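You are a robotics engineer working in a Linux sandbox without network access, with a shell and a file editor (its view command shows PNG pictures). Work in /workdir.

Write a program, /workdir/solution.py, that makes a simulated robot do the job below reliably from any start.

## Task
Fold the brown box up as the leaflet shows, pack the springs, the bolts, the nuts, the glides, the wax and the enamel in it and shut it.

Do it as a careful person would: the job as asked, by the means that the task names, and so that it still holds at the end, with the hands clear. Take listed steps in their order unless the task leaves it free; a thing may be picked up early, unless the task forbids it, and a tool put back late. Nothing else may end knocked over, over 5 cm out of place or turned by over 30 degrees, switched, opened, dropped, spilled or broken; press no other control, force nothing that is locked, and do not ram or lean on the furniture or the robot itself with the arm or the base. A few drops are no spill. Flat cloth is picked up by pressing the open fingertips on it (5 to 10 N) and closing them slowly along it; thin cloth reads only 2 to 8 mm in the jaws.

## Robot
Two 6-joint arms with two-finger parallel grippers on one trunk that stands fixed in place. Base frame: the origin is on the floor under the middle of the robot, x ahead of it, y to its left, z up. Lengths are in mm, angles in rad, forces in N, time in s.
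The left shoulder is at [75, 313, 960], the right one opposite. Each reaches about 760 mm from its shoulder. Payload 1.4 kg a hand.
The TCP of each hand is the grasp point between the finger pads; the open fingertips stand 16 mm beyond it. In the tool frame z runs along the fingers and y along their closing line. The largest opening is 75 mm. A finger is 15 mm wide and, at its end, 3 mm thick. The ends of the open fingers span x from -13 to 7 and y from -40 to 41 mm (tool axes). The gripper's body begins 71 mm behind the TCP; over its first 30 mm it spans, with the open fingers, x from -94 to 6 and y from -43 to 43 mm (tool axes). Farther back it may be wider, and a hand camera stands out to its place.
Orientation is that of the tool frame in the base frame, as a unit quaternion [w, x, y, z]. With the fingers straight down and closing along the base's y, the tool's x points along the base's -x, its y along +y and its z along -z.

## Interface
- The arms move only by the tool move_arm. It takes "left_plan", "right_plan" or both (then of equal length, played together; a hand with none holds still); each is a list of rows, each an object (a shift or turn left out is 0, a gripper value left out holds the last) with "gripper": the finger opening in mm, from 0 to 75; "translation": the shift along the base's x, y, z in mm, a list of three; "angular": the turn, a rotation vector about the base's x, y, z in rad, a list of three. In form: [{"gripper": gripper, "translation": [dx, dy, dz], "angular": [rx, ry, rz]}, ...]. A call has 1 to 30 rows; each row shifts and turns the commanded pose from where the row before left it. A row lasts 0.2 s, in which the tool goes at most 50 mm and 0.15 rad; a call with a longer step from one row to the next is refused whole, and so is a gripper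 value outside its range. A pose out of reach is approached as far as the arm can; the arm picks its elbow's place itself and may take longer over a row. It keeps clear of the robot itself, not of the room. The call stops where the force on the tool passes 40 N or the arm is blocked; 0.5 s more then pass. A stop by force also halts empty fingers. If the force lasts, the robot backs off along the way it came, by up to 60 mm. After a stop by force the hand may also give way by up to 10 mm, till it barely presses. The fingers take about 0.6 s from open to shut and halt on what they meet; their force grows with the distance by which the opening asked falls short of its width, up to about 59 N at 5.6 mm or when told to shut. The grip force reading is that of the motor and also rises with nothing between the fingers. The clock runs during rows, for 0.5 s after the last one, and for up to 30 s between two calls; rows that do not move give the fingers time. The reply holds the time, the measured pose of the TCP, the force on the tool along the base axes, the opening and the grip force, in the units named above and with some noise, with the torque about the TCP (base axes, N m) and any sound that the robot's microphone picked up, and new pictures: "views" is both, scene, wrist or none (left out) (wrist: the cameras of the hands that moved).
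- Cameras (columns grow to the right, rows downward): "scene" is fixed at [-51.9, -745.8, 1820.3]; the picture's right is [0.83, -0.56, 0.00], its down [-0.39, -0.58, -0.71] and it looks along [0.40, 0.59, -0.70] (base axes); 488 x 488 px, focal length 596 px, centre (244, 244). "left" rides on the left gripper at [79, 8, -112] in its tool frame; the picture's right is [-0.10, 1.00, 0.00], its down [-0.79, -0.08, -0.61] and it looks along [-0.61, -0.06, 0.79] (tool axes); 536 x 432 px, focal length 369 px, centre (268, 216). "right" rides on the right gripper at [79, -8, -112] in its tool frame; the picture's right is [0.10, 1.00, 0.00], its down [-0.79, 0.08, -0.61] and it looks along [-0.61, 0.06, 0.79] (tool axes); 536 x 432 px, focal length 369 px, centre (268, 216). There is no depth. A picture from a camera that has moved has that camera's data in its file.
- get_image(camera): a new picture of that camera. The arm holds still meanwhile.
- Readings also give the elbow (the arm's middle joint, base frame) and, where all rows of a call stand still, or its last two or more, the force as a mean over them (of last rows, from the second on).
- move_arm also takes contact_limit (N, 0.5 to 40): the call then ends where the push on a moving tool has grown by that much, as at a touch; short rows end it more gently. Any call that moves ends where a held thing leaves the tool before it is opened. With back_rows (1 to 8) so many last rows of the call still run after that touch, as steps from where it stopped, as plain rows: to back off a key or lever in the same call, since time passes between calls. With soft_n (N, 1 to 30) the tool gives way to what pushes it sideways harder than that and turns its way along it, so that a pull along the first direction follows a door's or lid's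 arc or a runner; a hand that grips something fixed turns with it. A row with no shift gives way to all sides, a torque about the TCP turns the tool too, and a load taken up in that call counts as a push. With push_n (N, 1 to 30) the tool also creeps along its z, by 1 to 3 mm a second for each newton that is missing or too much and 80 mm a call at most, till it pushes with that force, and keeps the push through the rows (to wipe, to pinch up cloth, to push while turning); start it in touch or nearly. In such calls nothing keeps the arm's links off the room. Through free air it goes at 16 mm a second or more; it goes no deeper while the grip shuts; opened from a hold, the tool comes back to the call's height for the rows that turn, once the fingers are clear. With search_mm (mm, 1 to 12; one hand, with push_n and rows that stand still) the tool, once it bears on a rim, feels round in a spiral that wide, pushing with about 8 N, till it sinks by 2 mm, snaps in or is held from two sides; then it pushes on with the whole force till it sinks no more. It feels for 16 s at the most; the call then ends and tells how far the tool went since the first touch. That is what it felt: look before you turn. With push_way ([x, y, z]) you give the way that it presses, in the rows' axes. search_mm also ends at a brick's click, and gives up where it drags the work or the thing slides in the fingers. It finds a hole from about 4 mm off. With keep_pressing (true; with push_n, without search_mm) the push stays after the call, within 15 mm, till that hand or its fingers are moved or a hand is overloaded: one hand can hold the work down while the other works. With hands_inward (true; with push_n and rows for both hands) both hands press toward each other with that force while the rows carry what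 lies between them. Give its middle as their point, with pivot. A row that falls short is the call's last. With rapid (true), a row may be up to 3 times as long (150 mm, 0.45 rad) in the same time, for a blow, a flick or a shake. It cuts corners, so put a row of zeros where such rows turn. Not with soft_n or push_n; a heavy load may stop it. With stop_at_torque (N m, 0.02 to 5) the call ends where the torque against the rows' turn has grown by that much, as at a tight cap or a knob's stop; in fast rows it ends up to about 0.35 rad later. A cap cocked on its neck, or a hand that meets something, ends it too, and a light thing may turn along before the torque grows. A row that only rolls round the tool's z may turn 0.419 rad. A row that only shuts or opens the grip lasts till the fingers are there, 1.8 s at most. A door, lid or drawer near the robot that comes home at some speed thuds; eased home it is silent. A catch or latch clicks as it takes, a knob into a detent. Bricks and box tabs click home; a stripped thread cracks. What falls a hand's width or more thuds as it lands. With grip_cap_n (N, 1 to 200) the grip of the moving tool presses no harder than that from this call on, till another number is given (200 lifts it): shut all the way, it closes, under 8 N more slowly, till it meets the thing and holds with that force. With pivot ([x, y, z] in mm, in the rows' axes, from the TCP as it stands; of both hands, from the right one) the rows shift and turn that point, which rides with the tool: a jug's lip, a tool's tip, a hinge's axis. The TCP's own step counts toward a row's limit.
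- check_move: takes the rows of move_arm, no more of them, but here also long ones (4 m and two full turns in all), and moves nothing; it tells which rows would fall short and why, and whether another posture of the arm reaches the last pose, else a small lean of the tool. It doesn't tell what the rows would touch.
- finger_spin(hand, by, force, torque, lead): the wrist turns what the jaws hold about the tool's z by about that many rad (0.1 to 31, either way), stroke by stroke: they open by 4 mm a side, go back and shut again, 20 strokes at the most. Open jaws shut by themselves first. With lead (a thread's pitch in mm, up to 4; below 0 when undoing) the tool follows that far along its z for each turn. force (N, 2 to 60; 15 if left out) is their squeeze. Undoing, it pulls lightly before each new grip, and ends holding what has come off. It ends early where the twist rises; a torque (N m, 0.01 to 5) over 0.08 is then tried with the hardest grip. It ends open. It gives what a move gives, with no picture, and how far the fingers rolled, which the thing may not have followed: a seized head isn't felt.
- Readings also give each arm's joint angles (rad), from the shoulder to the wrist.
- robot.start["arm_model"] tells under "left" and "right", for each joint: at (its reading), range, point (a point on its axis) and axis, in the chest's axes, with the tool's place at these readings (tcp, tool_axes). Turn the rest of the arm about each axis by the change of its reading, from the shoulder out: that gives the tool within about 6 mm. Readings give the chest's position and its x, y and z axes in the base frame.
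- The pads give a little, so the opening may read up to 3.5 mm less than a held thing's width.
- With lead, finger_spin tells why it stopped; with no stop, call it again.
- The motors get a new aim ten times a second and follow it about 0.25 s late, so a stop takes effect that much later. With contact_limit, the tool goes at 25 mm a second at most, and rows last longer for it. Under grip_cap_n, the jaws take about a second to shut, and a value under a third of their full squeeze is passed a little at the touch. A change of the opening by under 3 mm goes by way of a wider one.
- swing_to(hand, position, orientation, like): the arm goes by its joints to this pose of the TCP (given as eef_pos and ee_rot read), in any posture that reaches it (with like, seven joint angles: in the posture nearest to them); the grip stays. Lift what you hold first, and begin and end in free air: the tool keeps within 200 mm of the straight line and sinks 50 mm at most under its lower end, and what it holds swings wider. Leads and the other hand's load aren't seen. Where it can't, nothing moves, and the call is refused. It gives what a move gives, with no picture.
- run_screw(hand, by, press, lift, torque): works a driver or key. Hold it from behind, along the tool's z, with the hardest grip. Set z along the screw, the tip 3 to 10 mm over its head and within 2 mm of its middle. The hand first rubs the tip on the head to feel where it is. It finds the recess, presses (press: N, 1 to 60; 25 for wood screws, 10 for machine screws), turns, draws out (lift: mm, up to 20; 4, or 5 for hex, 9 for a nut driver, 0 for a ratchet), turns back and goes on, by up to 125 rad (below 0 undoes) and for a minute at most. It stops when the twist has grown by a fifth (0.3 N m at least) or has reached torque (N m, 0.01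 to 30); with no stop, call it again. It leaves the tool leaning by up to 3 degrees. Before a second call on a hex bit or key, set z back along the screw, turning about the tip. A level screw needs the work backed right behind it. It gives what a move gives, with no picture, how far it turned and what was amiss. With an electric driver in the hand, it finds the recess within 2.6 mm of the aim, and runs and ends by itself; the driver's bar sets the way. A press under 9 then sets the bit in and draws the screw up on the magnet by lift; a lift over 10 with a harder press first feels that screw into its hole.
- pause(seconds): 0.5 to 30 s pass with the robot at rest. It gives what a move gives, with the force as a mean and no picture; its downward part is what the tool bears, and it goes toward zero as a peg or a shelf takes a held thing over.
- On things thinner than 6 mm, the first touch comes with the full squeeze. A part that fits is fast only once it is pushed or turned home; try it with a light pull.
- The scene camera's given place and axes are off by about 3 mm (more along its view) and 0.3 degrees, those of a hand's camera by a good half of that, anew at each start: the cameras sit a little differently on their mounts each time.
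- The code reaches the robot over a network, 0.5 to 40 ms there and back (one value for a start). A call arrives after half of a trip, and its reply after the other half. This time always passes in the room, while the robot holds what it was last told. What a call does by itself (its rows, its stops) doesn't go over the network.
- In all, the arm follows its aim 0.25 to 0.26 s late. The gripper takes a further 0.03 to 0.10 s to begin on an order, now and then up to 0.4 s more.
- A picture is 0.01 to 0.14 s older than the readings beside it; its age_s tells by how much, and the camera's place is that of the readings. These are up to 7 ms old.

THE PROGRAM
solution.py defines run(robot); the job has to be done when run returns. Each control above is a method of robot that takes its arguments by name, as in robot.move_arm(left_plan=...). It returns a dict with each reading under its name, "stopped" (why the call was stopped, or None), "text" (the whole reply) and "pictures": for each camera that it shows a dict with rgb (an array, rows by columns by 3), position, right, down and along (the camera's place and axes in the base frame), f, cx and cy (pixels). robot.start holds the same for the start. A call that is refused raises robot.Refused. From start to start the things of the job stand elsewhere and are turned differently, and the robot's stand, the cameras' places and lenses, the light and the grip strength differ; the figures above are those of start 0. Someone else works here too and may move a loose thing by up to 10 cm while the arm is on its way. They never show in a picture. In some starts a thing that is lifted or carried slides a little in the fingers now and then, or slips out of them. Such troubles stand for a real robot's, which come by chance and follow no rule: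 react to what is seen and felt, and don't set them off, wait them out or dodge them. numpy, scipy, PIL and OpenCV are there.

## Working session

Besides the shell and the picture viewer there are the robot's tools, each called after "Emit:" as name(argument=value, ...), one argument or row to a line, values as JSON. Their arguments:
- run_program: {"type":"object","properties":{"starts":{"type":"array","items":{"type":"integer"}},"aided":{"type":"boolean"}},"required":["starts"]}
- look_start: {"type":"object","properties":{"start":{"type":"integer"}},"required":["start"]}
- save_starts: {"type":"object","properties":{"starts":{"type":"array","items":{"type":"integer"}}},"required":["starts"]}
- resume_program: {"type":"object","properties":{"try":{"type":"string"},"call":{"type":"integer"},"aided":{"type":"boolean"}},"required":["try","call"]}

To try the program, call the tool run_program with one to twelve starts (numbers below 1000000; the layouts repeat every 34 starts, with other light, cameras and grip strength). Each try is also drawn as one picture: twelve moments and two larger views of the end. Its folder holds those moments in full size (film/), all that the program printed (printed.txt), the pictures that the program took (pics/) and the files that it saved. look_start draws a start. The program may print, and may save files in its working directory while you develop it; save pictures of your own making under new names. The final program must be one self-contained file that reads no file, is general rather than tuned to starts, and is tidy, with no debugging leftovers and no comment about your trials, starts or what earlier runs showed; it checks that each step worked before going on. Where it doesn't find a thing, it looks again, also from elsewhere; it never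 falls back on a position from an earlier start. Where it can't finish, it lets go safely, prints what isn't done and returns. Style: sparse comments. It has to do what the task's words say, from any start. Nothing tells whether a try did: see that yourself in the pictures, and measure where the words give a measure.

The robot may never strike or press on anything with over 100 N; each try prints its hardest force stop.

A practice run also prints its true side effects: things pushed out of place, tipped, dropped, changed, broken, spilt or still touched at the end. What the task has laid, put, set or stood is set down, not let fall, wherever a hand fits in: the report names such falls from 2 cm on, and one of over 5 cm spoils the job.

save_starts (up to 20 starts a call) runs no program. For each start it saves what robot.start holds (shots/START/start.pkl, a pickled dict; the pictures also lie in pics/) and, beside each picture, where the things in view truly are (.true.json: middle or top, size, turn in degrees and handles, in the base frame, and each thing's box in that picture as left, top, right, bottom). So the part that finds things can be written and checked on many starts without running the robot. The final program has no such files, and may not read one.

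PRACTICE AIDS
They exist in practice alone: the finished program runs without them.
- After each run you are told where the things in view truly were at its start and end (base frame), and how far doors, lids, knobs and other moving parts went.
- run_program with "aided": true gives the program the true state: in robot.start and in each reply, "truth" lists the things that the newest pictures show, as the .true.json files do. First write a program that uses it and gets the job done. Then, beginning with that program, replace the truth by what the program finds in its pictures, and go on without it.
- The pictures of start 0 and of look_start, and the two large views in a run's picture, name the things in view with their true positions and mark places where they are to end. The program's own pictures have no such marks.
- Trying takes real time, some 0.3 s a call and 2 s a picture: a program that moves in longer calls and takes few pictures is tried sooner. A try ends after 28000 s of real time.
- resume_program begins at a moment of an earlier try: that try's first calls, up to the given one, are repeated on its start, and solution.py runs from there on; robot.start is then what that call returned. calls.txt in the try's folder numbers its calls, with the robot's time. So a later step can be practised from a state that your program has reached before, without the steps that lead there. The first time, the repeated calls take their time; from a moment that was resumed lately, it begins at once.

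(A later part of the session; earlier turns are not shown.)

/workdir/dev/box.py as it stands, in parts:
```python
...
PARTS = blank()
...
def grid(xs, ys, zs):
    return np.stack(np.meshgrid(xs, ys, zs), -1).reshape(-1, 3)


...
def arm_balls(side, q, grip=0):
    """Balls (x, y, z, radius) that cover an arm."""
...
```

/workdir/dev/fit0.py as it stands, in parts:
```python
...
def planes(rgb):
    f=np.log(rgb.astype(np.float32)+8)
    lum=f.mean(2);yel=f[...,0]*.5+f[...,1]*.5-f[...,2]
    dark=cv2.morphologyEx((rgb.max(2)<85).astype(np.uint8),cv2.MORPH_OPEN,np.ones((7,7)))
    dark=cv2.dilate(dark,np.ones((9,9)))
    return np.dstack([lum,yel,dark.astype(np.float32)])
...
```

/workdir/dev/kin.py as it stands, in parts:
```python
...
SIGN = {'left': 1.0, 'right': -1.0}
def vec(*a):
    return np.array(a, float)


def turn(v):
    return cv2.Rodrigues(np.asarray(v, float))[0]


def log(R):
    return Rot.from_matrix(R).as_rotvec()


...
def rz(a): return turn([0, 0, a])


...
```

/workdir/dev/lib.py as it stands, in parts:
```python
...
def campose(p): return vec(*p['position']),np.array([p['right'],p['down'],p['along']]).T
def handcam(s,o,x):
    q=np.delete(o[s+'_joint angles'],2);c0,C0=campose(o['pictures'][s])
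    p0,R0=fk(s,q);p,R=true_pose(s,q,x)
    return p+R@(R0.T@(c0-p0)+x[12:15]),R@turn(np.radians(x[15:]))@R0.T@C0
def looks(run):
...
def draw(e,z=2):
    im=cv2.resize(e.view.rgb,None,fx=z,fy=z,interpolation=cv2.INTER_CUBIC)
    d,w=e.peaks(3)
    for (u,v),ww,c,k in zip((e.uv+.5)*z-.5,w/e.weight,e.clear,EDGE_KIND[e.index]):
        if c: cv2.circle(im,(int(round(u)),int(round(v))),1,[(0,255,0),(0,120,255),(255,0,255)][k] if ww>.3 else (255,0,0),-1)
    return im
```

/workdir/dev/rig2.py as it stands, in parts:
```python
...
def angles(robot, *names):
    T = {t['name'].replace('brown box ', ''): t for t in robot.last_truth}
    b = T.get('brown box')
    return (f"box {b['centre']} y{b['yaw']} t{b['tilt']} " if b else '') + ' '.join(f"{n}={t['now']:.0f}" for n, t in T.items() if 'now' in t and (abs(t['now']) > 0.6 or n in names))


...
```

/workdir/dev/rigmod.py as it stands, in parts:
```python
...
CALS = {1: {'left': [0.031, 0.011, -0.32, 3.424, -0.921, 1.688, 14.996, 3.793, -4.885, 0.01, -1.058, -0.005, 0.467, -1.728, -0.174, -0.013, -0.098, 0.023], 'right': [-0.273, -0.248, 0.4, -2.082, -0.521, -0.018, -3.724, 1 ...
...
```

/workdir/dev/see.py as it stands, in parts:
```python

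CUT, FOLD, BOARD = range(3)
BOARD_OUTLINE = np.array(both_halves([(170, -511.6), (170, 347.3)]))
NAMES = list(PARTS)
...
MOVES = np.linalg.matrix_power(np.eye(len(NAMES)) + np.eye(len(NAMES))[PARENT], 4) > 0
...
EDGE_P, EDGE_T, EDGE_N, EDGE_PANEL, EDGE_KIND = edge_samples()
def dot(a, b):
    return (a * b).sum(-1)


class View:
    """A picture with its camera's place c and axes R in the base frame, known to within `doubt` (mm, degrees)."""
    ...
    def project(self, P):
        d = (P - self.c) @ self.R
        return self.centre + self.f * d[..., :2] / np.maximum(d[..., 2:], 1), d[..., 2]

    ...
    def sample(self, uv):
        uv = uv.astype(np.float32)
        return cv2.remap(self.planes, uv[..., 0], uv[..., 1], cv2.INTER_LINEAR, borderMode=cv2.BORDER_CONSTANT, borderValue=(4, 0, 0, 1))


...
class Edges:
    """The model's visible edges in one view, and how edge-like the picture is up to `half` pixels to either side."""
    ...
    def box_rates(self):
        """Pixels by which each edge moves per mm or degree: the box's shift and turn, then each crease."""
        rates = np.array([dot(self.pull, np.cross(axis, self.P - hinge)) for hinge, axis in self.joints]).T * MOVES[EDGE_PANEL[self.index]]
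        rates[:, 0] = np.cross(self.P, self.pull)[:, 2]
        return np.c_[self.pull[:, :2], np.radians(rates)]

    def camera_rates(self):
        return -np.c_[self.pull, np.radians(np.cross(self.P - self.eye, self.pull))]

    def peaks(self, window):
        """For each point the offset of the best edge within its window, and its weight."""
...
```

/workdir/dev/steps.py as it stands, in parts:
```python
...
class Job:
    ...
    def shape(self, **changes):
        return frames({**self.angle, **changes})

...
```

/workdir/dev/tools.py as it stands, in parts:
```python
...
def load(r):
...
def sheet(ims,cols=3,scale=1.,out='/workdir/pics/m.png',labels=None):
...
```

View /workdir/pics/m.png

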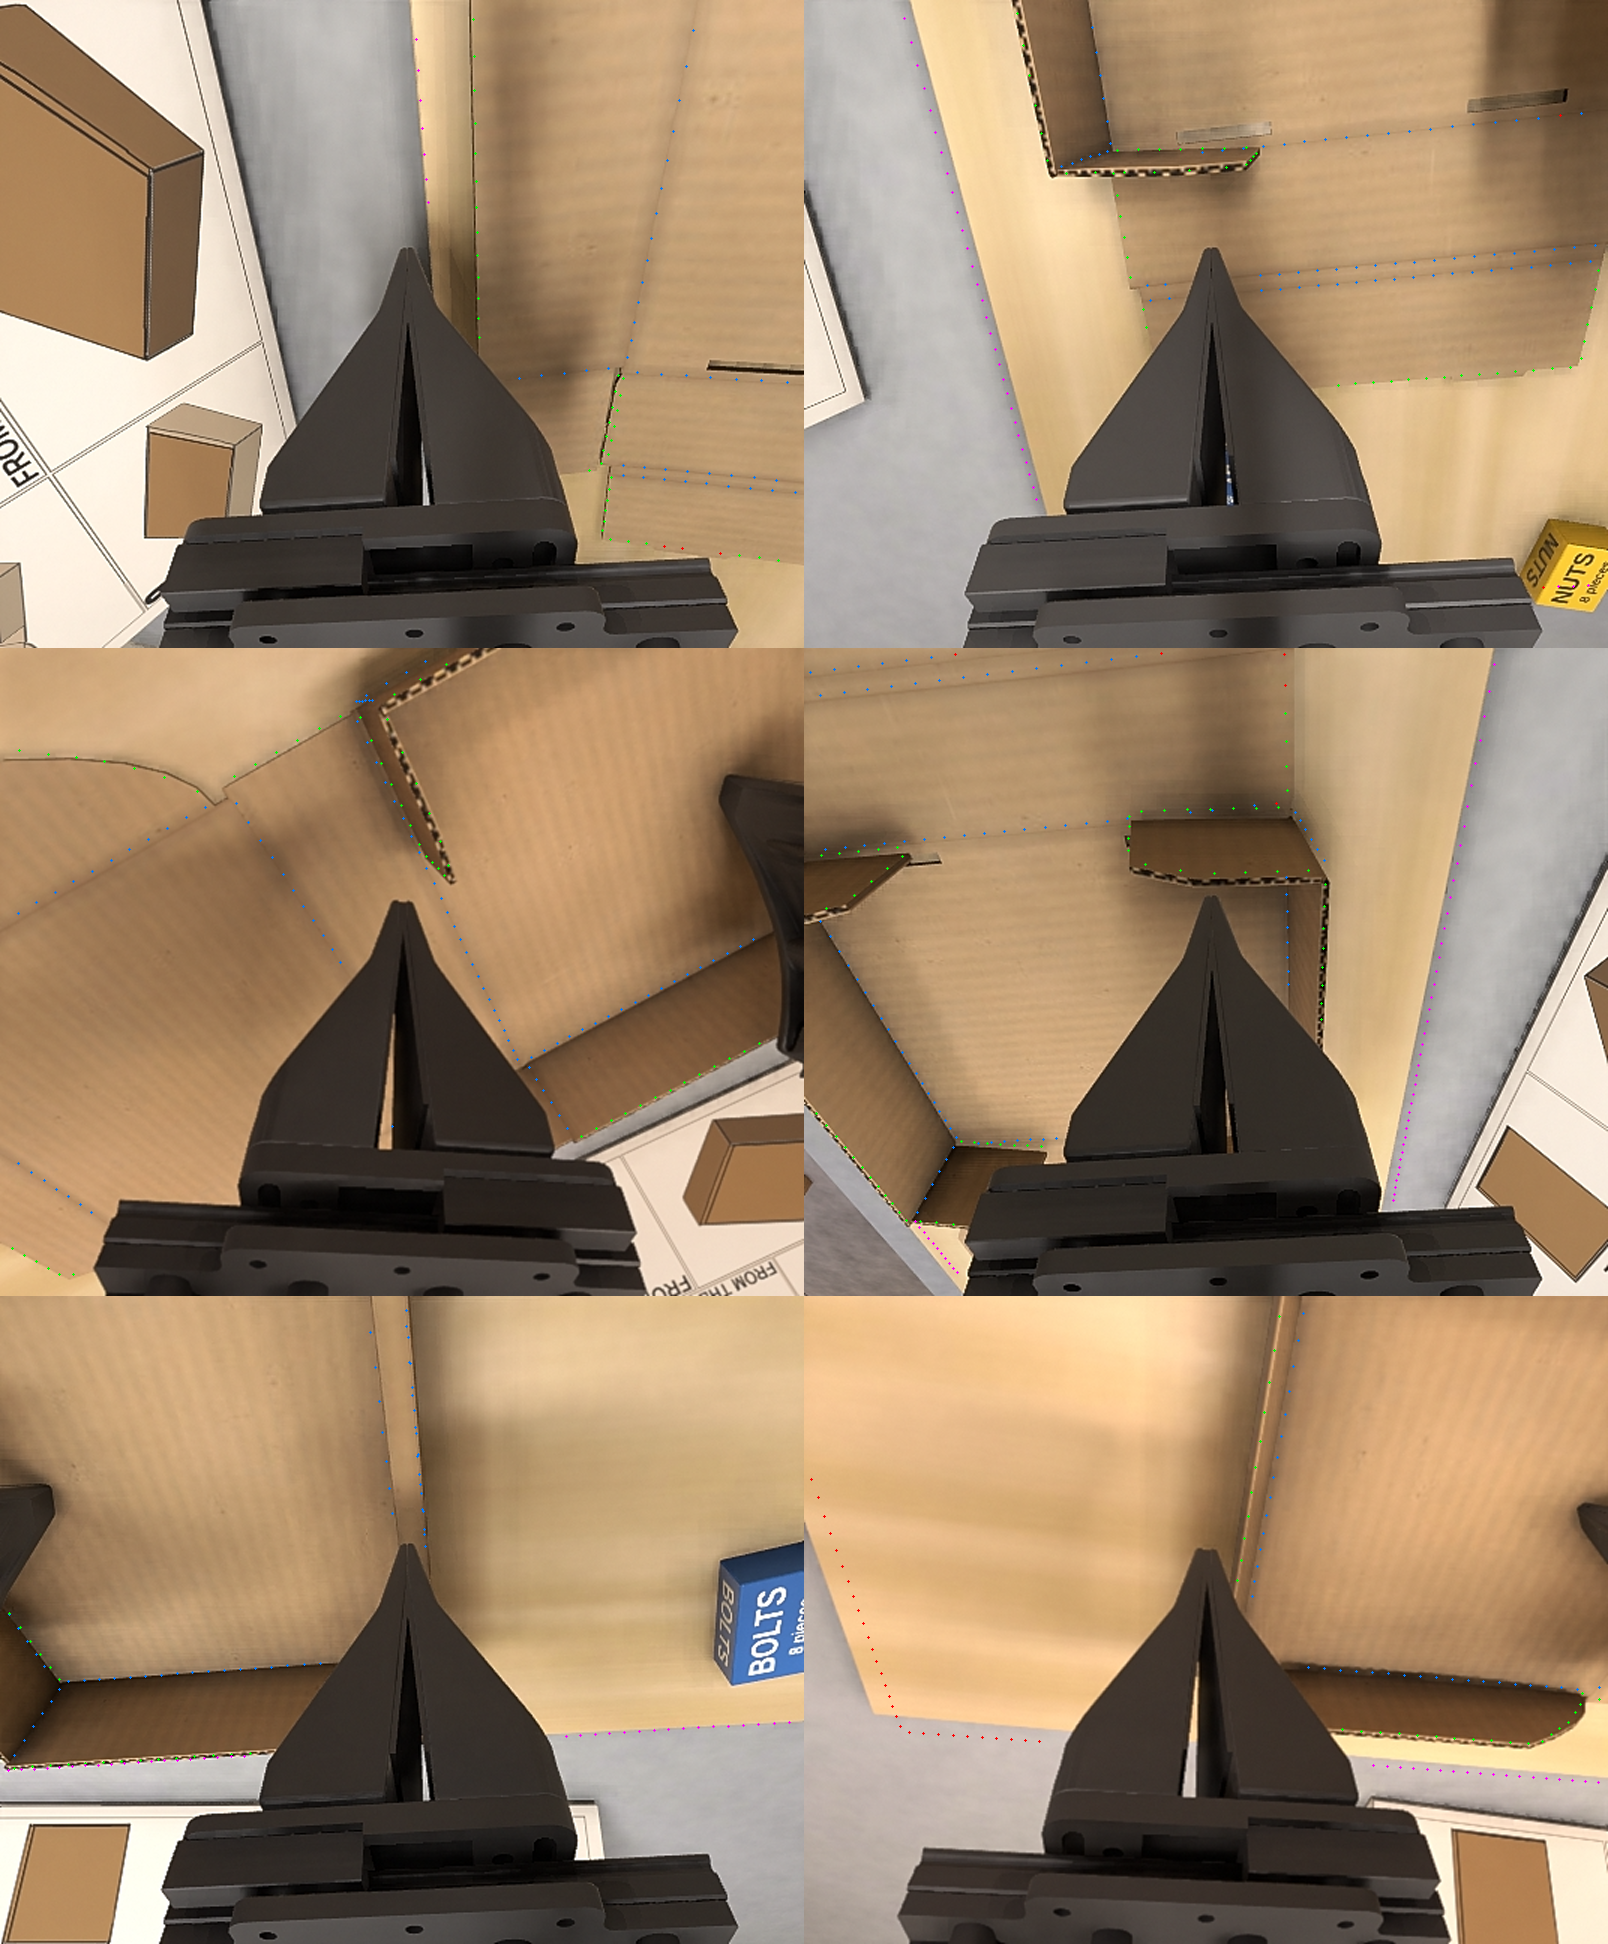

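```bash
cd /workdir/dev; cat >> see.py <<'E'


def robust_step(rates, misses, weights, noise, prior, home):
    """A Gauss-Newton step that discounts outliers and is drawn toward `home`; also the covariance."""
    x = np.zeros(len(prior))
    for _ in range(5):
        w = weights / (noise ** 2 + (misses - rates @ x) ** 2)
        cover = np.linalg.inv(rates.T @ (rates * w[:, None]) + np.diag(prior ** -2.))
        x = cover @ (rates.T @ (w * misses) + home / prior ** 2)
    return x, cover


def fit_camera(view, o, F, angles, sweep=0):
    """Moves a view's camera till the box and the board fit its picture. Gives the covariance and the number of edge points."""
    everything = EDGE_KIND >= 0
    if sweep:
        best, upright = (-1e9,), view.R
        for roll in np.arange(-sweep, sweep + .1, 1.5):
            view.R = upright @ rz(np.radians(roll))
            e = Edges(view, o, F, angles, everything, int(view.f * np.radians(sweep) * 2))
            e.score = smooth(e.score, 1.5, 1)
            e.score -= e.score.mean(1, keepdims=True)
            pans = grid(*[np.arange(-sweep, sweep + .1, .3)] * 2, (0,)) @ view.R.T
            support = e.support(pans @ F @ e.camera_rates()[:, 3:].T)
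            best = max(best, (support.max(), turn(np.radians(pans[support.argmax()])) @ view.R), key=lambda b: b[0])
        view.R = best[1]
    moved = np.zeros(6)
    for half in (12, 9, 6, 4, 3, 3):
        e = Edges(view, o, F, angles, everything, half)
        misses, weights = e.peaks(half * .7)
        x, cover = robust_step(e.camera_rates(), misses, weights, half / 4 + .3, np.repeat((15, 5), 3), -moved)
        moved += x
        view.c, view.R = view.c + F @ x[:3], turn(F @ np.radians(x[3:])) @ view.R
    return cover, weights[abs(misses) < 1.5].sum()


class Sighting:
    """The box's place and crease angles, fitted to some views from what they last were.

    loose names the creases that may have turned far, each with its range."""

    def __init__(self, views, o, F, angles, loose={}, stray=7):
        self.views, self.o, self.F, self.angle = views, o, F, dict(angles)
        self.support = {}
        card = EDGE_KIND != BOARD
        waiting = [NAMES.index(name) for name in loose]
        self.slide(card & ~MOVES[EDGE_PANEL][:, waiting].any(1), stray)
        for name, (low, high) in loose.items():
            k = waiting.pop(0)
            own = card & MOVES[EDGE_PANEL, k] & ~MOVES[EDGE_PANEL][:, waiting].any(1) & ((EDGE_PANEL != k) | (EDGE_KIND == CUT))
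            trials = np.arange(low, high + 1, 2.)
            support = vec(*[sum(e.support() for e in self.edges(own, 1, **{name: deg})) for deg in trials])
            k = (support - (abs(trials - angles[name]) / 40)).argmax()
            self.angle[name], self.support[name] = trials[k], support[k]
        self.refine(card, vec(3, 3, .7, *[4 if name in loose else 3 if self.angle[name] > 5 else 1.5 for name in NAMES[1:]]))

    def edges(self, chosen, half, **changes):
        return [Edges(v, self.o, self.F, {**self.angle, **changes}, chosen, half) for v in self.views]

    def move(self, x):
        self.o, self.F = self.o + self.F @ (*x[:2], 0), self.F @ rz(np.radians(x[2]))

    def slide(self, chosen, stray):
        steps = np.linspace(-stray, stray, 21)
        trials = grid(steps, steps, steps[::4] / 8)
        support = -((trials / (stray, stray, stray / 8)) ** 2).sum(1) * 4
        for e in self.edges(chosen, int(3.5 * stray)):
            e.score = smooth(e.score, stray / 8, 1)
            support += e.support(trials @ e.box_rates()[:, :3].T)
        self.move(trials[support.argmax()])

    def refine(self, chosen, doubt):
        prior = np.concatenate([doubt] + [np.repeat(v.doubt, 3) for v in self.views])
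        moved, cover = np.zeros(len(prior)), np.diag((prior / 2.5) ** 2)
        for _ in range(4):
            rates, misses, weights, noise = [], [], [], []
            for i, e in enumerate(self.edges(chosen, 12)):
                J = np.zeros((len(e.P), len(prior)))
                J[:, :len(doubt)] = e.box_rates()
                J[:, len(doubt) + 6 * i:][:, :6] = e.camera_rates()
                miss, weight = e.peaks(np.sqrt(6 + 3 * dot(J @ cover, J)))
                rates, misses, weights, noise = rates + [J], misses + [miss], weights + [weight], noise + [np.sqrt(.6 + dot(e.pull, e.pull))]
            rates, misses, weights, noise = [np.concatenate(a) for a in (rates, misses, weights, noise)]
            x, cover = robust_step(rates, misses, weights, noise, prior, -moved)
            moved[:len(doubt)] += x[:len(doubt)]
            self.move(x)
            for name, deg in zip(NAMES[1:], x[3:]):
                self.angle[name] += deg
        self.doubt = dict(zip(['x', 'y'] + NAMES, np.sqrt(np.diag(cover))))
        self.points = weights[abs(misses - rates @ x) < noise].sum()
E
cat > t14.py <<'E'
from lib import *
mode=sys.argv[1]
LK=list(looks('047'))
n,_,o,O,F,ang=LK[0];ang={k:0. for k in ang}
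v=View(o['pictures']['scene'],*campose(o['pictures']['scene']),(.3,.02));t=time.time()
c0,R0=v.c,v.R
print(fit_camera(v,O,F,ang,1.5)[1],v.c-c0,np.degrees(log(v.R@R0.T)),time.time()-t);SC=v.c,v.R
SKIP={66,95,109,125,140,156,164,171,241,243,245,247,255,347,381,414}
S=(O,F,ang);prev=ang
for n,lab,o,O,F,ang in LK[1:]:
    if o is None or n in SKIP: continue
    views=[]
    if 'h' in mode: views+=[View(o['pictures'][s],*handcam(s,o,vec(*CALS[1][s])),(.5,.15)) for s in SIGN if s in o['pictures']]
    if 's' in mode: views+=[View(o['pictures']['scene'],*SC,(.3,.02),[arm_balls(s,np.delete(o[s+'_joint angles'],2)) for s in SIGN])]
    loose={k:((-4,30) if ang[k]<30 and 'ear' not in k else (-20,120)) for k in NAMES[1:] if abs(ang[k]-prev[k])>7}
    guess=dict(S[2]);guess.update({k:14 if v[1]==30 else 85 if ang[k]>30 else 0 for k,v in loose.items()})
    if n==257: loose={};guess.update(front=90,top=90,inner=90)
    t=time.time();g=Sighting(views,S[0],S[1],guess,loose);S=g.o,g.F,g.angle;prev=ang
    print(n,f'{time.time()-t:.1f}s pts {g.points:.0f} err',(g.o-O)[:2],f'{np.degrees(log(g.F)[2]):.2f} sd {g.doubt["x"]:.1f} {g.doubt["y"]:.1f}',
      {k:f'{g.angle[k]:.1f}/{ang[k]} s{g.support[k]:.0f} d{g.doubt[k]:.1f}' for k in loose},'OFF',{k:f'{g.angle[k]-ang[k]:.0f}' for k in NAMES[1:] if k not in loose and abs(g.angle[k]-ang[k])>3})
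E
python3 t14.py hs
```

```text
182.55442248726752 [ 6.2  4.9 -4.5] [-0.2  0.2  0.2] 0.28818535804748535
6 0.3s pts 141 err [ 0.1 -0.4] -0.05 sd 0.6 0.7 {} OFF {}
18 0.6s pts 123 err [ 0.6 -0. ] -0.09 sd 0.5 0.7 {'far': '16.1/14.9 s11 d1.5'} OFF {}
25 0.3s pts 162 err [0.2 0.3] 0.06 sd 0.6 0.6 {} OFF {}
37 1.4s pts 146 err [ 0.7 -0.5] -0.01 sd 0.5 0.6 {'near': '16.9/16.0 s10 d1.1'} OFF {}
46 0.3s pts 134 err [ 1.3 -0.7] -0.11 sd 0.6 0.7 {} OFF {}
68 1.2s pts 144 err [ 1.1 -0.5] 0.16 sd 0.6 0.7 {'far': '85.5/84.2 s10 d0.4'} OFF {}
75 0.3s pts 168 err [-0.3 -0.3] 0.07 sd 0.6 0.6 {} OFF {}
97 2.8s pts 135 err [ 1.  -0.5] 0.35 sd 0.6 0.6 {'near': '86.6/87.6 s5 d0.5', 'near front ear': '0.0/-13.3 s0 d4.0', 'near back ear': '4.1/-13.3 s2 d1.5'} OFF {}
105 0.2s pts 169 err [ 1.1 -1.3] 0.41 sd 0.6 0.6 {} OFF {'near': '-3', 'near front ear': '13', 'near back ear': '17'}
111 1.2s pts 167 err [ 0.5 -0.6] 0.44 sd 0.6 0.6 {'far front ear': '86.7/86.4 s6 d0.6'} OFF {'top': '3', 'near': '-7', 'near front ear': '12', 'near back ear': '17'}
119 0.3s pts 200 err [ 0.5 -0. ] 0.46 sd 0.6 0.6 {} OFF {'top': '3', 'near front ear': '12', 'near back ear': '17'}
127 1.2s pts 163 err [ 0.4 -0.2] 0.43 sd 0.6 0.6 {'near back ear': '89.3/88.9 s7 d0.5'} OFF {'top': '3', 'near front ear': '12'}
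135 0.2s pts 159 err [-0.5 -0.9] 0.47 sd 0.6 0.6 {} OFF {'top': '3', 'near front ear': '12'}
142 1.2s pts 163 err [-0.5  0.3] 0.64 sd 0.6 0.6 {'near front ear': '85.8/87.3 s6 d0.6'} OFF {'top': '4'}
151 0.2s pts 112 err [ 0.5 -0.1] 0.61 sd 0.7 0.6 {} OFF {'top': '4'}
158 1.1s pts 157 err [ 0.8 -0.1] 0.57 sd 0.7 0.6 {'far back ear': '86.4/86.4 s7 d0.5'} OFF {'top': '4'}
166 0.2s pts 193 err [ 0.8 -1. ] 0.38 sd 0.6 0.5 {} OFF {'top': '4'}
173 0.2s pts 203 err [-0.4 -0.1] 0.56 sd 0.6 0.5 {} OFF {'top': '4'}
180 0.2s pts 173 err [-0.   0.7] 0.57 sd 0.6 0.6 {} OFF {}
188 0.2s pts 124 err [0.3 1.2] 0.60 sd 0.7 0.6 {} OFF {'top': '5'}
198 0.4s pts 144 err [1.1 1.3] 0.51 sd 0.7 0.6 {'front': '11.0/11.1 s11 d0.8'} OFF {}
206 0.2s pts 184 err [1.  0.5] 0.58 sd 0.6 0.6 {} OFF {}
257 0.2s pts 105 err [0.1 0.6] 0.94 sd 0.7 0.9 {} OFF {'top': '4', 'inner': '-4', 'near front ear': '-3', 'far front ear': '-7'}
267 0.3s pts 139 err [ 0.9 -0.1] 0.78 sd 0.7 0.7 {} OFF {'top': '5', 'inner': '-4', 'near front ear': '-5', 'far front ear': '-7'}
279 0.5s pts 120 err [0.5 0.4] 0.58 sd 0.7 0.6 {'far wing': '16.8/16.0 s6 d2.0'} OFF {'top': '5', 'inner': '-4', 'near front ear': '-6', 'far front ear': '-6'}
288 0.2s pts 127 err [1.4 2.5] 0.58 sd 0.8 0.7 {} OFF {'top': '5', 'inner': '-4', 'near front ear': '-6', 'far front ear': '-5'}
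298 0.9s pts 105 err [0.3 1.9] 0.83 sd 0.8 0.7 {'near wing': '-13.0/16.2 s6 d2.3'} OFF {'top': '5', 'inner': '-4', 'near front ear': '-6', 'far front ear': '-5'}
305 0.2s pts 147 err [0.4 0.4] 0.74 sd 0.8 0.6 {} OFF {'top': '5', 'inner': '-4', 'near front ear': '-6', 'near wing': '-29', 'far front ear': '-5'}
316 0.4s pts 121 err [1.2 0.3] 0.77 sd 0.9 0.6 {'flap': '13.3/15.9 s7 d2.0'} OFF {'top': '5', 'inner': '-5', 'near front ear': '-7', 'near wing': '-29', 'far front ear': '-6'}
324 0.2s pts 128 err [-0.4  1. ] 0.80 sd 0.7 0.8 {} OFF {'top': '6', 'inner': '-5', 'near front ear': '-6', 'near wing': '-29', 'far front ear': '-6'}
349 1.0s pts 130 err [0.7 0.9] 0.62 sd 0.7 0.8 {'far wing': '97.8/98.5 s7 d0.5'} OFF {'top': '6', 'inner': '-5', 'near front ear': '-6', 'near wing': '-29', 'far front ear': '-6'}
358 0.2s pts 120 err [0.8 1.6] 0.66 sd 0.8 0.9 {} OFF {'front': '-4', 'top': '6', 'inner': '-4', 'near front ear': '-6', 'near wing': '-29', 'far front ear': '-5'}
383 0.9s pts 108 err [0.2 1.6] 0.94 sd 0.8 0.8 {'near wing': '93.9/94.7 s4 d0.5'} OFF {'front': '-5', 'top': '6', 'inner': '-5', 'near front ear': '-5', 'far front ear': '-5'}
392 0.2s pts 121 err [-0.6  0.3] 0.67 sd 0.8 0.6 {} OFF {'front': '-6', 'top': '6', 'inner': '-5', 'near front ear': '-6', 'far front ear': '-5', 'far wing': '-3'}
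416 0.9s pts 111 err [ 0.  -0.6] 0.92 sd 0.8 0.6 {'flap': '78.7/75.5 s4 d0.7'} OFF {'front': '-7', 'top': '6', 'inner': '-5', 'near front ear': '-6', 'far front ear': '-5', 'far wing': '-4'}
```

```bash
cd /workdir/dev; cat > t15.py <<'E'
from lib import *
import json
crops=[];labs=[]
for k in range(20):
    T={}
    for f in glob.glob(f'/workdir/shots/{k}/pics/*.true.json'):
        for t in json.load(open(f))['things']: T[t['name']]=t
    b=T['brown box'];O=vec(*b['centre'][:2],751);F=rz(np.radians(b['yaw']+180))
    S=pickle.load(open(f'/workdir/shots/{k}/start.pkl','rb'))
    print(k,b['centre'],'cam',np.round(S['pictures']['scene']['position']),' | '.join(f"{n[:3]} {(F.T@(vec(*T[n]['centre'])-O)).round().astype(int)} y{T[n]['yaw']:.0f} t{T[n]['tilt']}" for n in ('springs','bolts','nuts','glides','wax','enamel') if n in T))
    for c in ('left','right'):
        for t in json.load(open(f'/workdir/shots/{k}/pics/000_{c}.true.json'))['things']:
            if t['name'] in ('springs','bolts','nuts','glides','wax','enamel') and 'box' in t:
                l,u,r,d=t['box'];cx,cy=(l+r)//2,(u+d)//2
                im=np.pad(S['pictures'][c]['rgb'],((60,60),(60,60),(0,0)))[cy:cy+120,cx:cx+120]
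                if im.shape[:2]==(120,120): crops.append(im);labs.append(f"{k}{t['name'][:2]} {t['tilt']}")
sheet(crops,13,1,labels=labs)
E
python3 t15.py
```

```text
0 [489.0, 143.0, 752.0] cam [ -52. -746. 1820.] spr [151 361   6] y-135 t10 | bol [ 20 263  10] y-152 t0 | nut [-136  354    8] y-113 t23 | gli [ 146 -488   10] y-88 t0 | wax [  91 -504    9] y8 t0 | ena [ 193 -408    6] y-92 t85
1 [410.0, 52.0, 752.0] cam [   2.  242. 2184.] spr [ 71 357   7] y53 t10 | bol [ 86 251  10] y-168 t0 | nut [-104  324    9] y-105 t0 | gli [  29 -553   -1] y39 t0 | wax [ -83 -549   -2] y58 t0 | ena [-181 -402    5] y42 t29
2 [460.0, 152.0, 752.0] cam [ 199.  201. 1883.] spr [-34 345   8] y17 t0 | bol [145 363   7] y-128 t13 | nut [-166  227    9] y12 t0 | gli [-165 -471   10] y-150 t0 | wax [  98 -555   -2] y-175 t0 | ena [ -66 -499    9] y178 t0
3 [501.0, 48.0, 752.0] cam [ 188.  166. 1895.] spr [131 320   8] y-161 t0 | bol [-115  382    4] y101 t11 | nut [-188   -8    4] y102 t20 | gli [-141 -461   10] y-78 t0 | wax [ -58 -524    5] y-141 t22 | ena [  25 -440    9] y175 t0
4 [410.0, 52.0, 752.0] cam [  68. -312. 1864.] spr [ 59 342   8] y-120 t0 | bol [-157  368    6] y-37 t13 | nut [-160  202    9] y14 t0 | gli [ 139 -463   10] y41 t0 | wax [ -28 -556   -2] y65 t0 | ena [-145 -443    9] y177 t0
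5 [448.0, 120.0, 752.0] cam [  48. -112. 1821.] spr [110 353   7] y59 t11 | bol [-16 373   5] y-153 t12 | nut [-149  346    9] y158 t0 | gli [ 180 -378    7] y49 t16 | wax [  -2 -523    5] y175 t25 | ena [-147 -467    9] y86 t0
6 [448.0, 172.0, 752.0] cam [ 141. -203. 1874.] spr [120 341   8] y-126 t0 | bol [-159  271   10] y-122 t0 | nut [-142  343    9] y1 t0 | gli [ 166 -372   10] y15 t0 | wax [ -15 -415    9] y-169 t0 | ena [-130 -568   -2] y173 t0
7 [360.0, 38.0, 752.0] cam [ 120. -173. 1860.] spr [164 342   8] y-98 t0 | bol [  9 369   5] y153 t13 | nut [-177  210    8] y-155 t24 | gli [ -73 -407   10] y-173 t0 | wax [-118 -535   -2] y-29 t0 | ena [  -4 -472    9] y-13 t0
8 [410.0, 14.0, 752.0] cam [ -12.  297. 2186.] spr [ 66 309   8] y179 t0 | bol [-140  231   10] y-9 t0 | nut [134 371  -2] y78 t0 | wax [-137 -365    9] y66 t0 | ena [  12 -520    6] y163 t38
9 [510.0, 47.0, 752.0] cam [ 248. -331. 1844.] spr [138 288   8] y-41 t0 | bol [-145  220   10] y-21 t0 | nut [-18 348   9] y104 t0 | gli [ 109 -504   10] y-139 t0 | wax [ -35 -418    9] y-54 t0 | ena [-181 -326    4] y14 t25
10 [410.0, 52.0, 752.0] cam [ 142. -142. 1875.] spr [189 277   5] y-173 t9 | bol [-165  368    5] y-142 t24 | nut [ 59 249   9] y-115 t0 | gli [ 166 -391   10] y64 t0 | wax [ 125 -519    7] y179 t32 | ena [ -73 -495    9] y-54 t0
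11 [360.0, 102.0, 752.0] cam [ 110.   13. 1857.] spr [135 361   6] y150 t11 | bol [-47 366   6] y-30 t14 | nut [ 47 261   9] y-55 t0 | gli [ 159 -502   10] y-78 t0 | wax [-109 -553   -2] y-102 t0 | ena [ -10 -499    9] y17 t0
12 [503.0, 51.0, 752.0] cam [ 282. -358. 1825.] spr [-52 316   8] y10 t0 | bol [110 359   7] y166 t20 | nut [-151  362    6] y-15 t30 | gli [-102 -443   10] y67 t0 | wax [  12 -525    5] y64 t22 | ena [ -93 -524    5] y-135 t28
13 [460.0, 102.0, 752.0] cam [  -4.  -23. 1833.] spr [ 70 378   4] y61 t7 | bol [-59 365   6] y119 t13 | nut [-167  222    9] y-147 t0 | gli [  30 -471   10] y28 t0 | wax [ -86 -543   -2] y167 t0 | ena [-184 -256    4] y131 t25
14 [449.0, 136.0, 752.0] cam [ 171. -299. 1849.] spr [183 318   5] y-84 t16 | bol [-105  380    4] y-26 t18 | nut [-17 260   9] y150 t0 | gli [  26 -585   -1] y-178 t0 | wax [ -66 -420    9] y105 t0 | ena [ 115 -579   -2] y119 t0
15 [460.0, 102.0, 752.0] cam [  64. -234. 1824.] spr [ 80 332   8] y36 t0 | bol [-164  342   10] y-61 t0 | nut [-131  199    9] y-177 t0 | gli [ 168 -370   10] y-26 t0 | wax [  43 -446    9] y-153 t0 | ena [-182 -374    4] y-176 t27
16 [410.0, 52.0, 752.0] cam [ 196.  272. 1824.] spr [-26 364   4] y6 t15 | bol [-127  290   10] y-69 t0 | nut [132 345   9] y-100 t0 | gli [ 104 -443   10] y158 t0 | wax [-152 -537   -2] y-131 t0 | ena [-178 -425    6] y-51 t37
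17 [360.0, 152.0, 752.0] cam [  77.   82. 1877.] spr [182 297   6] y46 t10 | bol [-25 380   4] y-101 t11 | nut [ 37 367   5] y-64 t15 | gli [-158 -396   10] y-145 t0 | wax [  20 -448    9] y-117 t0 | ena [  50 -546   -2] y-58 t0
18 [497.0, 150.0, 752.0] cam [  74. -691. 1965.] spr [154 317   8] y-81 t0 | bol [-47 384  -1] y-51 t0 | nut [-148  332    9] y125 t0 | gli [ 154 -520    8] y-178 t37 | wax [ -91 -442    9] y-10 t0 | ena [-100 -535   -2] y-147 t0
19 [461.0, 96.0, 752.0] cam [ 204.  100. 1828.] spr [141 330   8] y-43 t0 | bol [167 210  10] y38 t0 | nut [-166  269    9] y116 t0 | gli [  45 -417   10] y14 t0 | wax [-166 -387    9] y-9 t0 | ena [ 147 -470    9] y-114 t0
```

View /workdir/pics/m.png

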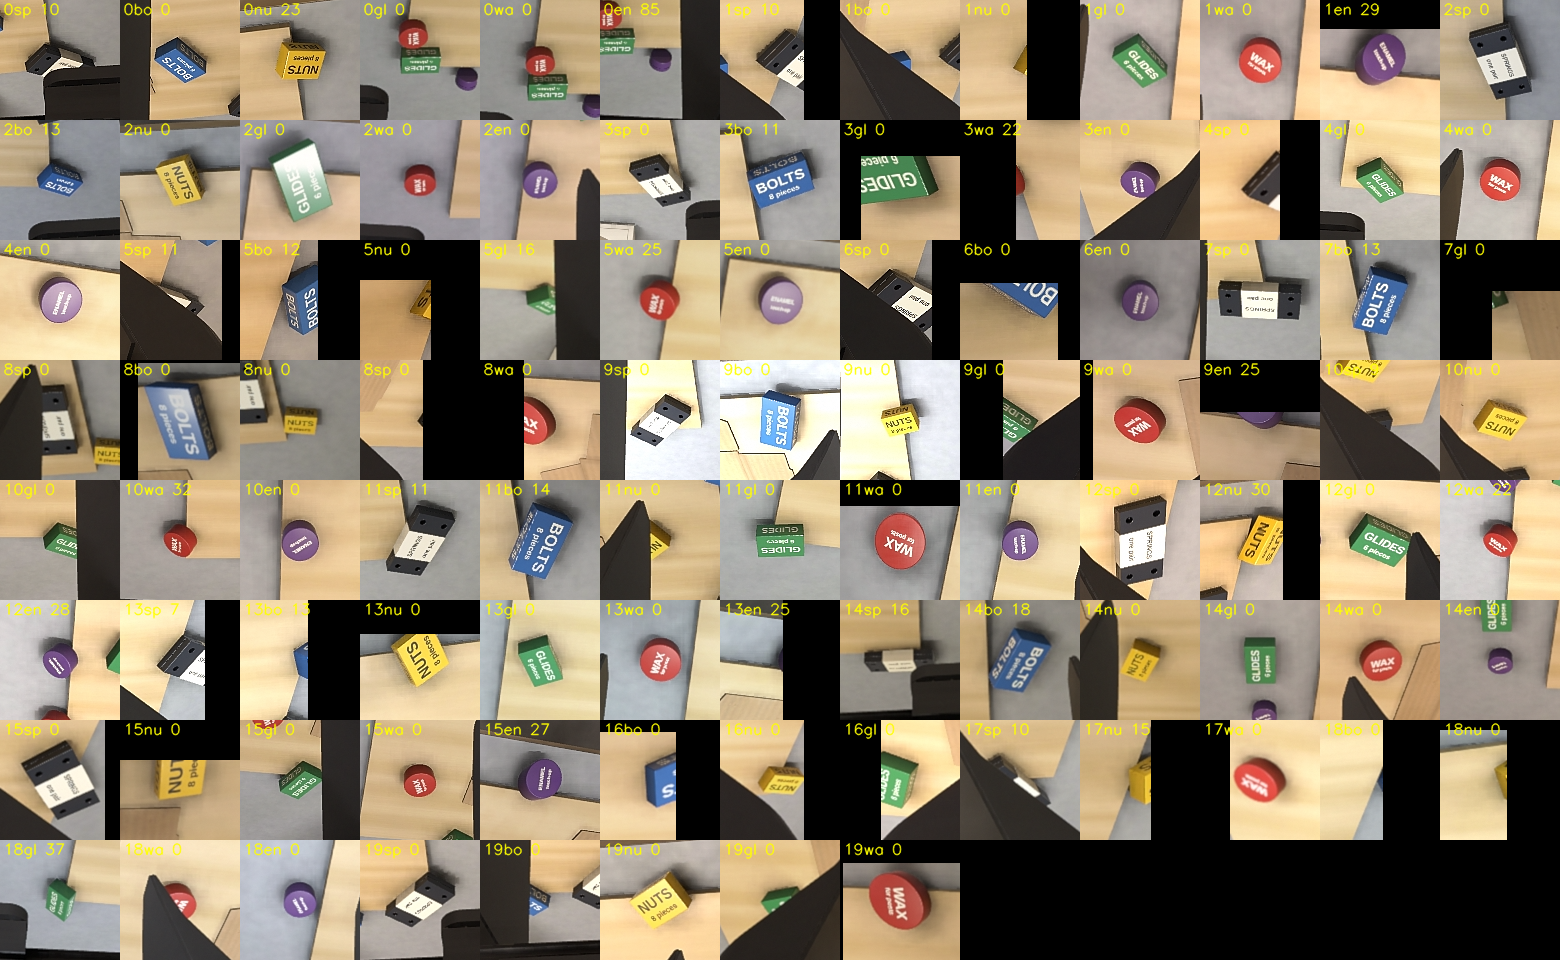

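```bash
cd /workdir/dev; cat >> see.py <<'E'


def find_board(view):
    """The blank's origin and axes, from where a picture shows the packing board."""
    best = (-1,)
    low, high = BOARD_OUTLINE.min(0), BOARD_OUTLINE.max(0)
    size = np.rint((high - low) / 5).astype(int)[::-1]
    for yaw in np.arange(-12, 12.1, 1.5):
        F = rz(np.radians(yaw))
        P = grid(np.arange(-900, 900, 5.), np.arange(0, 1000, 5.), (BOARD_TOP,))[:, [1, 0, 2]].reshape(200, 360, 3) @ F.T
        _, _, yellow, hidden = view.sample(view.project(P)[0]).transpose(2, 0, 1)
        seen = 1 - hidden
        inner, outer, wide = [[cv2.boxFilter(a, -1, tuple(size + k), normalize=False, borderType=cv2.BORDER_CONSTANT) for a in (yellow.clip(-.1, .6) * seen, seen)] for k in (-12, 0, 12)]
        score = (outer[0] - inner[0]) / (outer[1] - inner[1] + 300) - (wide[0] - outer[0] + 60) / (wide[1] - outer[1] + 300)
        best = max(best, (score.max(), P.reshape(-1, 3)[score.argmax()] - F @ (*(low + high) / 2, 0), F), key=lambda b: b[0])
    return best
E
sed -i 's/^CUT, FOLD, BOARD = range(3)/CUT, FOLD, BOARD = range(3)\nBOARD_TOP = 751./' see.py
cat >> lib.py <<'E'
import json
def shot(k):
    T={}
    for f in glob.glob(f'/workdir/shots/{k}/pics/*.true.json'):
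        for t in json.load(open(f))['things']: T[t['name']]=t
    b=T['brown box']
    return pickle.load(open(f'/workdir/shots/{k}/start.pkl','rb')),T,vec(*b['centre'][:2],751),rz(np.radians(b['yaw']+180))
def arms(o): return [arm_balls(s,np.delete(o[s+'_joint angles'],2),o[s+'_grip_width']) for s in SIGN]
FLAT={n:0. for n in PARTS}
E
cat > t16.py <<'E'
from lib import *
ims=[]
for k in range(20):
    S,T,O,F=shot(k);p=S['pictures']['scene'];t=time.time()
    v=View(p,*campose(p),(3,.3),arms(S));sc,o,G=find_board(v);t1=time.time()
    cov,n=fit_camera(v,o,G,FLAT,1.5)
    print(k,S['chest position'],f'{sc:.2f}',o-O,np.degrees(log(G@F.T))[2].round(1),'pts',round(n),v.c-p['position'],np.degrees(log(v.R@campose(p)[1].T)),f'{t1-t:.1f} {time.time()-t1:.1f}')
    im=draw(Edges(v,o,G,FLAT,EDGE_KIND>=0,4),1);im[v.planes[...,3]>0]//=2;ims.append(im)
sheet(ims,5,.66)
E
python3 t16.py
```

```text
0 [-0.0, 0.1, 960.0] 0.21 [-4.   4.2  0. ] 0.0 pts 118 [  5.3   5.5 -10.3] [ 0.3  0.2 -0.4] 0.3 0.3
1 [-0.1, 0.1, 960.1] 0.22 [0.  0.2 0. ] 0.0 pts 171 [ 8.4  5.7 -4.3] [-0.2  0.3  0.1] 0.3 0.3
2 [-0.2, 0.1, 959.9] 0.21 [ 5.  10.2  0. ] 0.0 pts 168 [ 7.9 10.   1.3] [-0.2  0.3 -0.2] 0.3 0.2
3 [0.2, 0.0, 959.9] 0.19 [ 0.7 11.   0. ] -0.5 pts 184 [ 6.2 15.4  1.8] [-0.5  0.2 -0.1] 0.3 0.3
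4 [-0.1, -0.0, 959.9] 0.18 [-5.  10.2  0. ] 0.0 pts 143 [ 3.4  5.7 -3.6] [-0.1  0.1 -0.1] 0.3 0.2
5 [0.0, 0.1, 959.9] 0.18 [-4.6  5.6  0. ] -0.5 pts 188 [8.1 9.4 2.4] [ 0.   0.5 -0.7] 0.3 0.2
6 [-0.1, -0.0, 959.9] 0.20 [7.  0.2 0. ] -1.0 pts 180 [11.1  1.  -5. ] [ 0.3  0.5 -0.8] 0.3 0.3
7 [0.1, 0.1, 960.0] 0.21 [-5.   9.2  0. ] 0.0 pts 143 [-5.2  8.3  0.5] [-0.2 -0.2 -0.3] 0.3 0.2
8 [-0.0, -0.2, 959.8] 0.17 [ 5.  -1.8  0. ] 0.0 pts 162 [12.1  9.1 -3.5] [-0.2  0.4 -0.2] 0.3 0.3
9 [-0.1, -0.3, 959.9] 0.20 [0.  0.2 0. ] 0.0 pts 154 [ 5. -0. -3.] [ 0.3  0.3 -0.3] 0.3 0.3
10 [0.2, -0.0, 960.0] 0.19 [5.  5.2 0. ] 0.0 pts 142 [11.2  5.4 -0.2] [-0.2  0.4  0. ] 0.3 0.3
11 [0.0, -0.0, 960.0] 0.21 [0.  5.2 0. ] 0.0 pts 194 [-2.   6.4 -1.9] [-0.  -0.3 -0.1] 0.3 0.2
12 [-0.1, 0.1, 960.2] 0.22 [7.  1.2 0. ] 0.0 pts 191 [ 7.9 -4.3 -6.6] [0.2 0.2 0.2] 0.3 0.2
13 [0.2, -0.1, 960.1] 0.19 [ 5.  -4.8  0. ] 0.0 pts 137 [17.2  1.3 -6.2] [-0.2  0.7  0. ] 0.3 0.2
14 [0.0, -0.1, 960.1] 0.23 [6.  6.2 0. ] 0.0 pts 200 [16.3  2.2 -3.9] [0.  0.5 0.4] 0.3 0.3
15 [0.3, 0.1, 960.1] 0.21 [-5.   5.2  0. ] 0.0 pts 151 [ 7.5 -1.   2.6] [0.2 0.4 0.1] 0.3 0.2
16 [-0.0, -0.0, 959.8] 0.18 [5.  5.2 0. ] 0.0 pts 120 [ 5.1 11.2 -7.6] [-0.3  0.1  0.2] 0.2 0.2
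17 [-0.1, 0.0, 960.2] 0.16 [-5.   0.2  0. ] 0.0 pts 93 [1.2 2.5 1. ] [-0.2  0.1  0.1] 0.3 0.2
18 [-0.0, -0.1, 960.0] 0.20 [14.2  0.6  0. ] -0.5 pts 165 [13.8  1.7 -9.9] [0.1 0.2 0.3] 0.2 0.2
19 [0.1, 0.2, 960.1] 0.20 [-1.   6.2  0. ] 0.0 pts 162 [ 6.8  8.6 -8.4] [-0.3  0.2  0.3] 0.3 0.2
```

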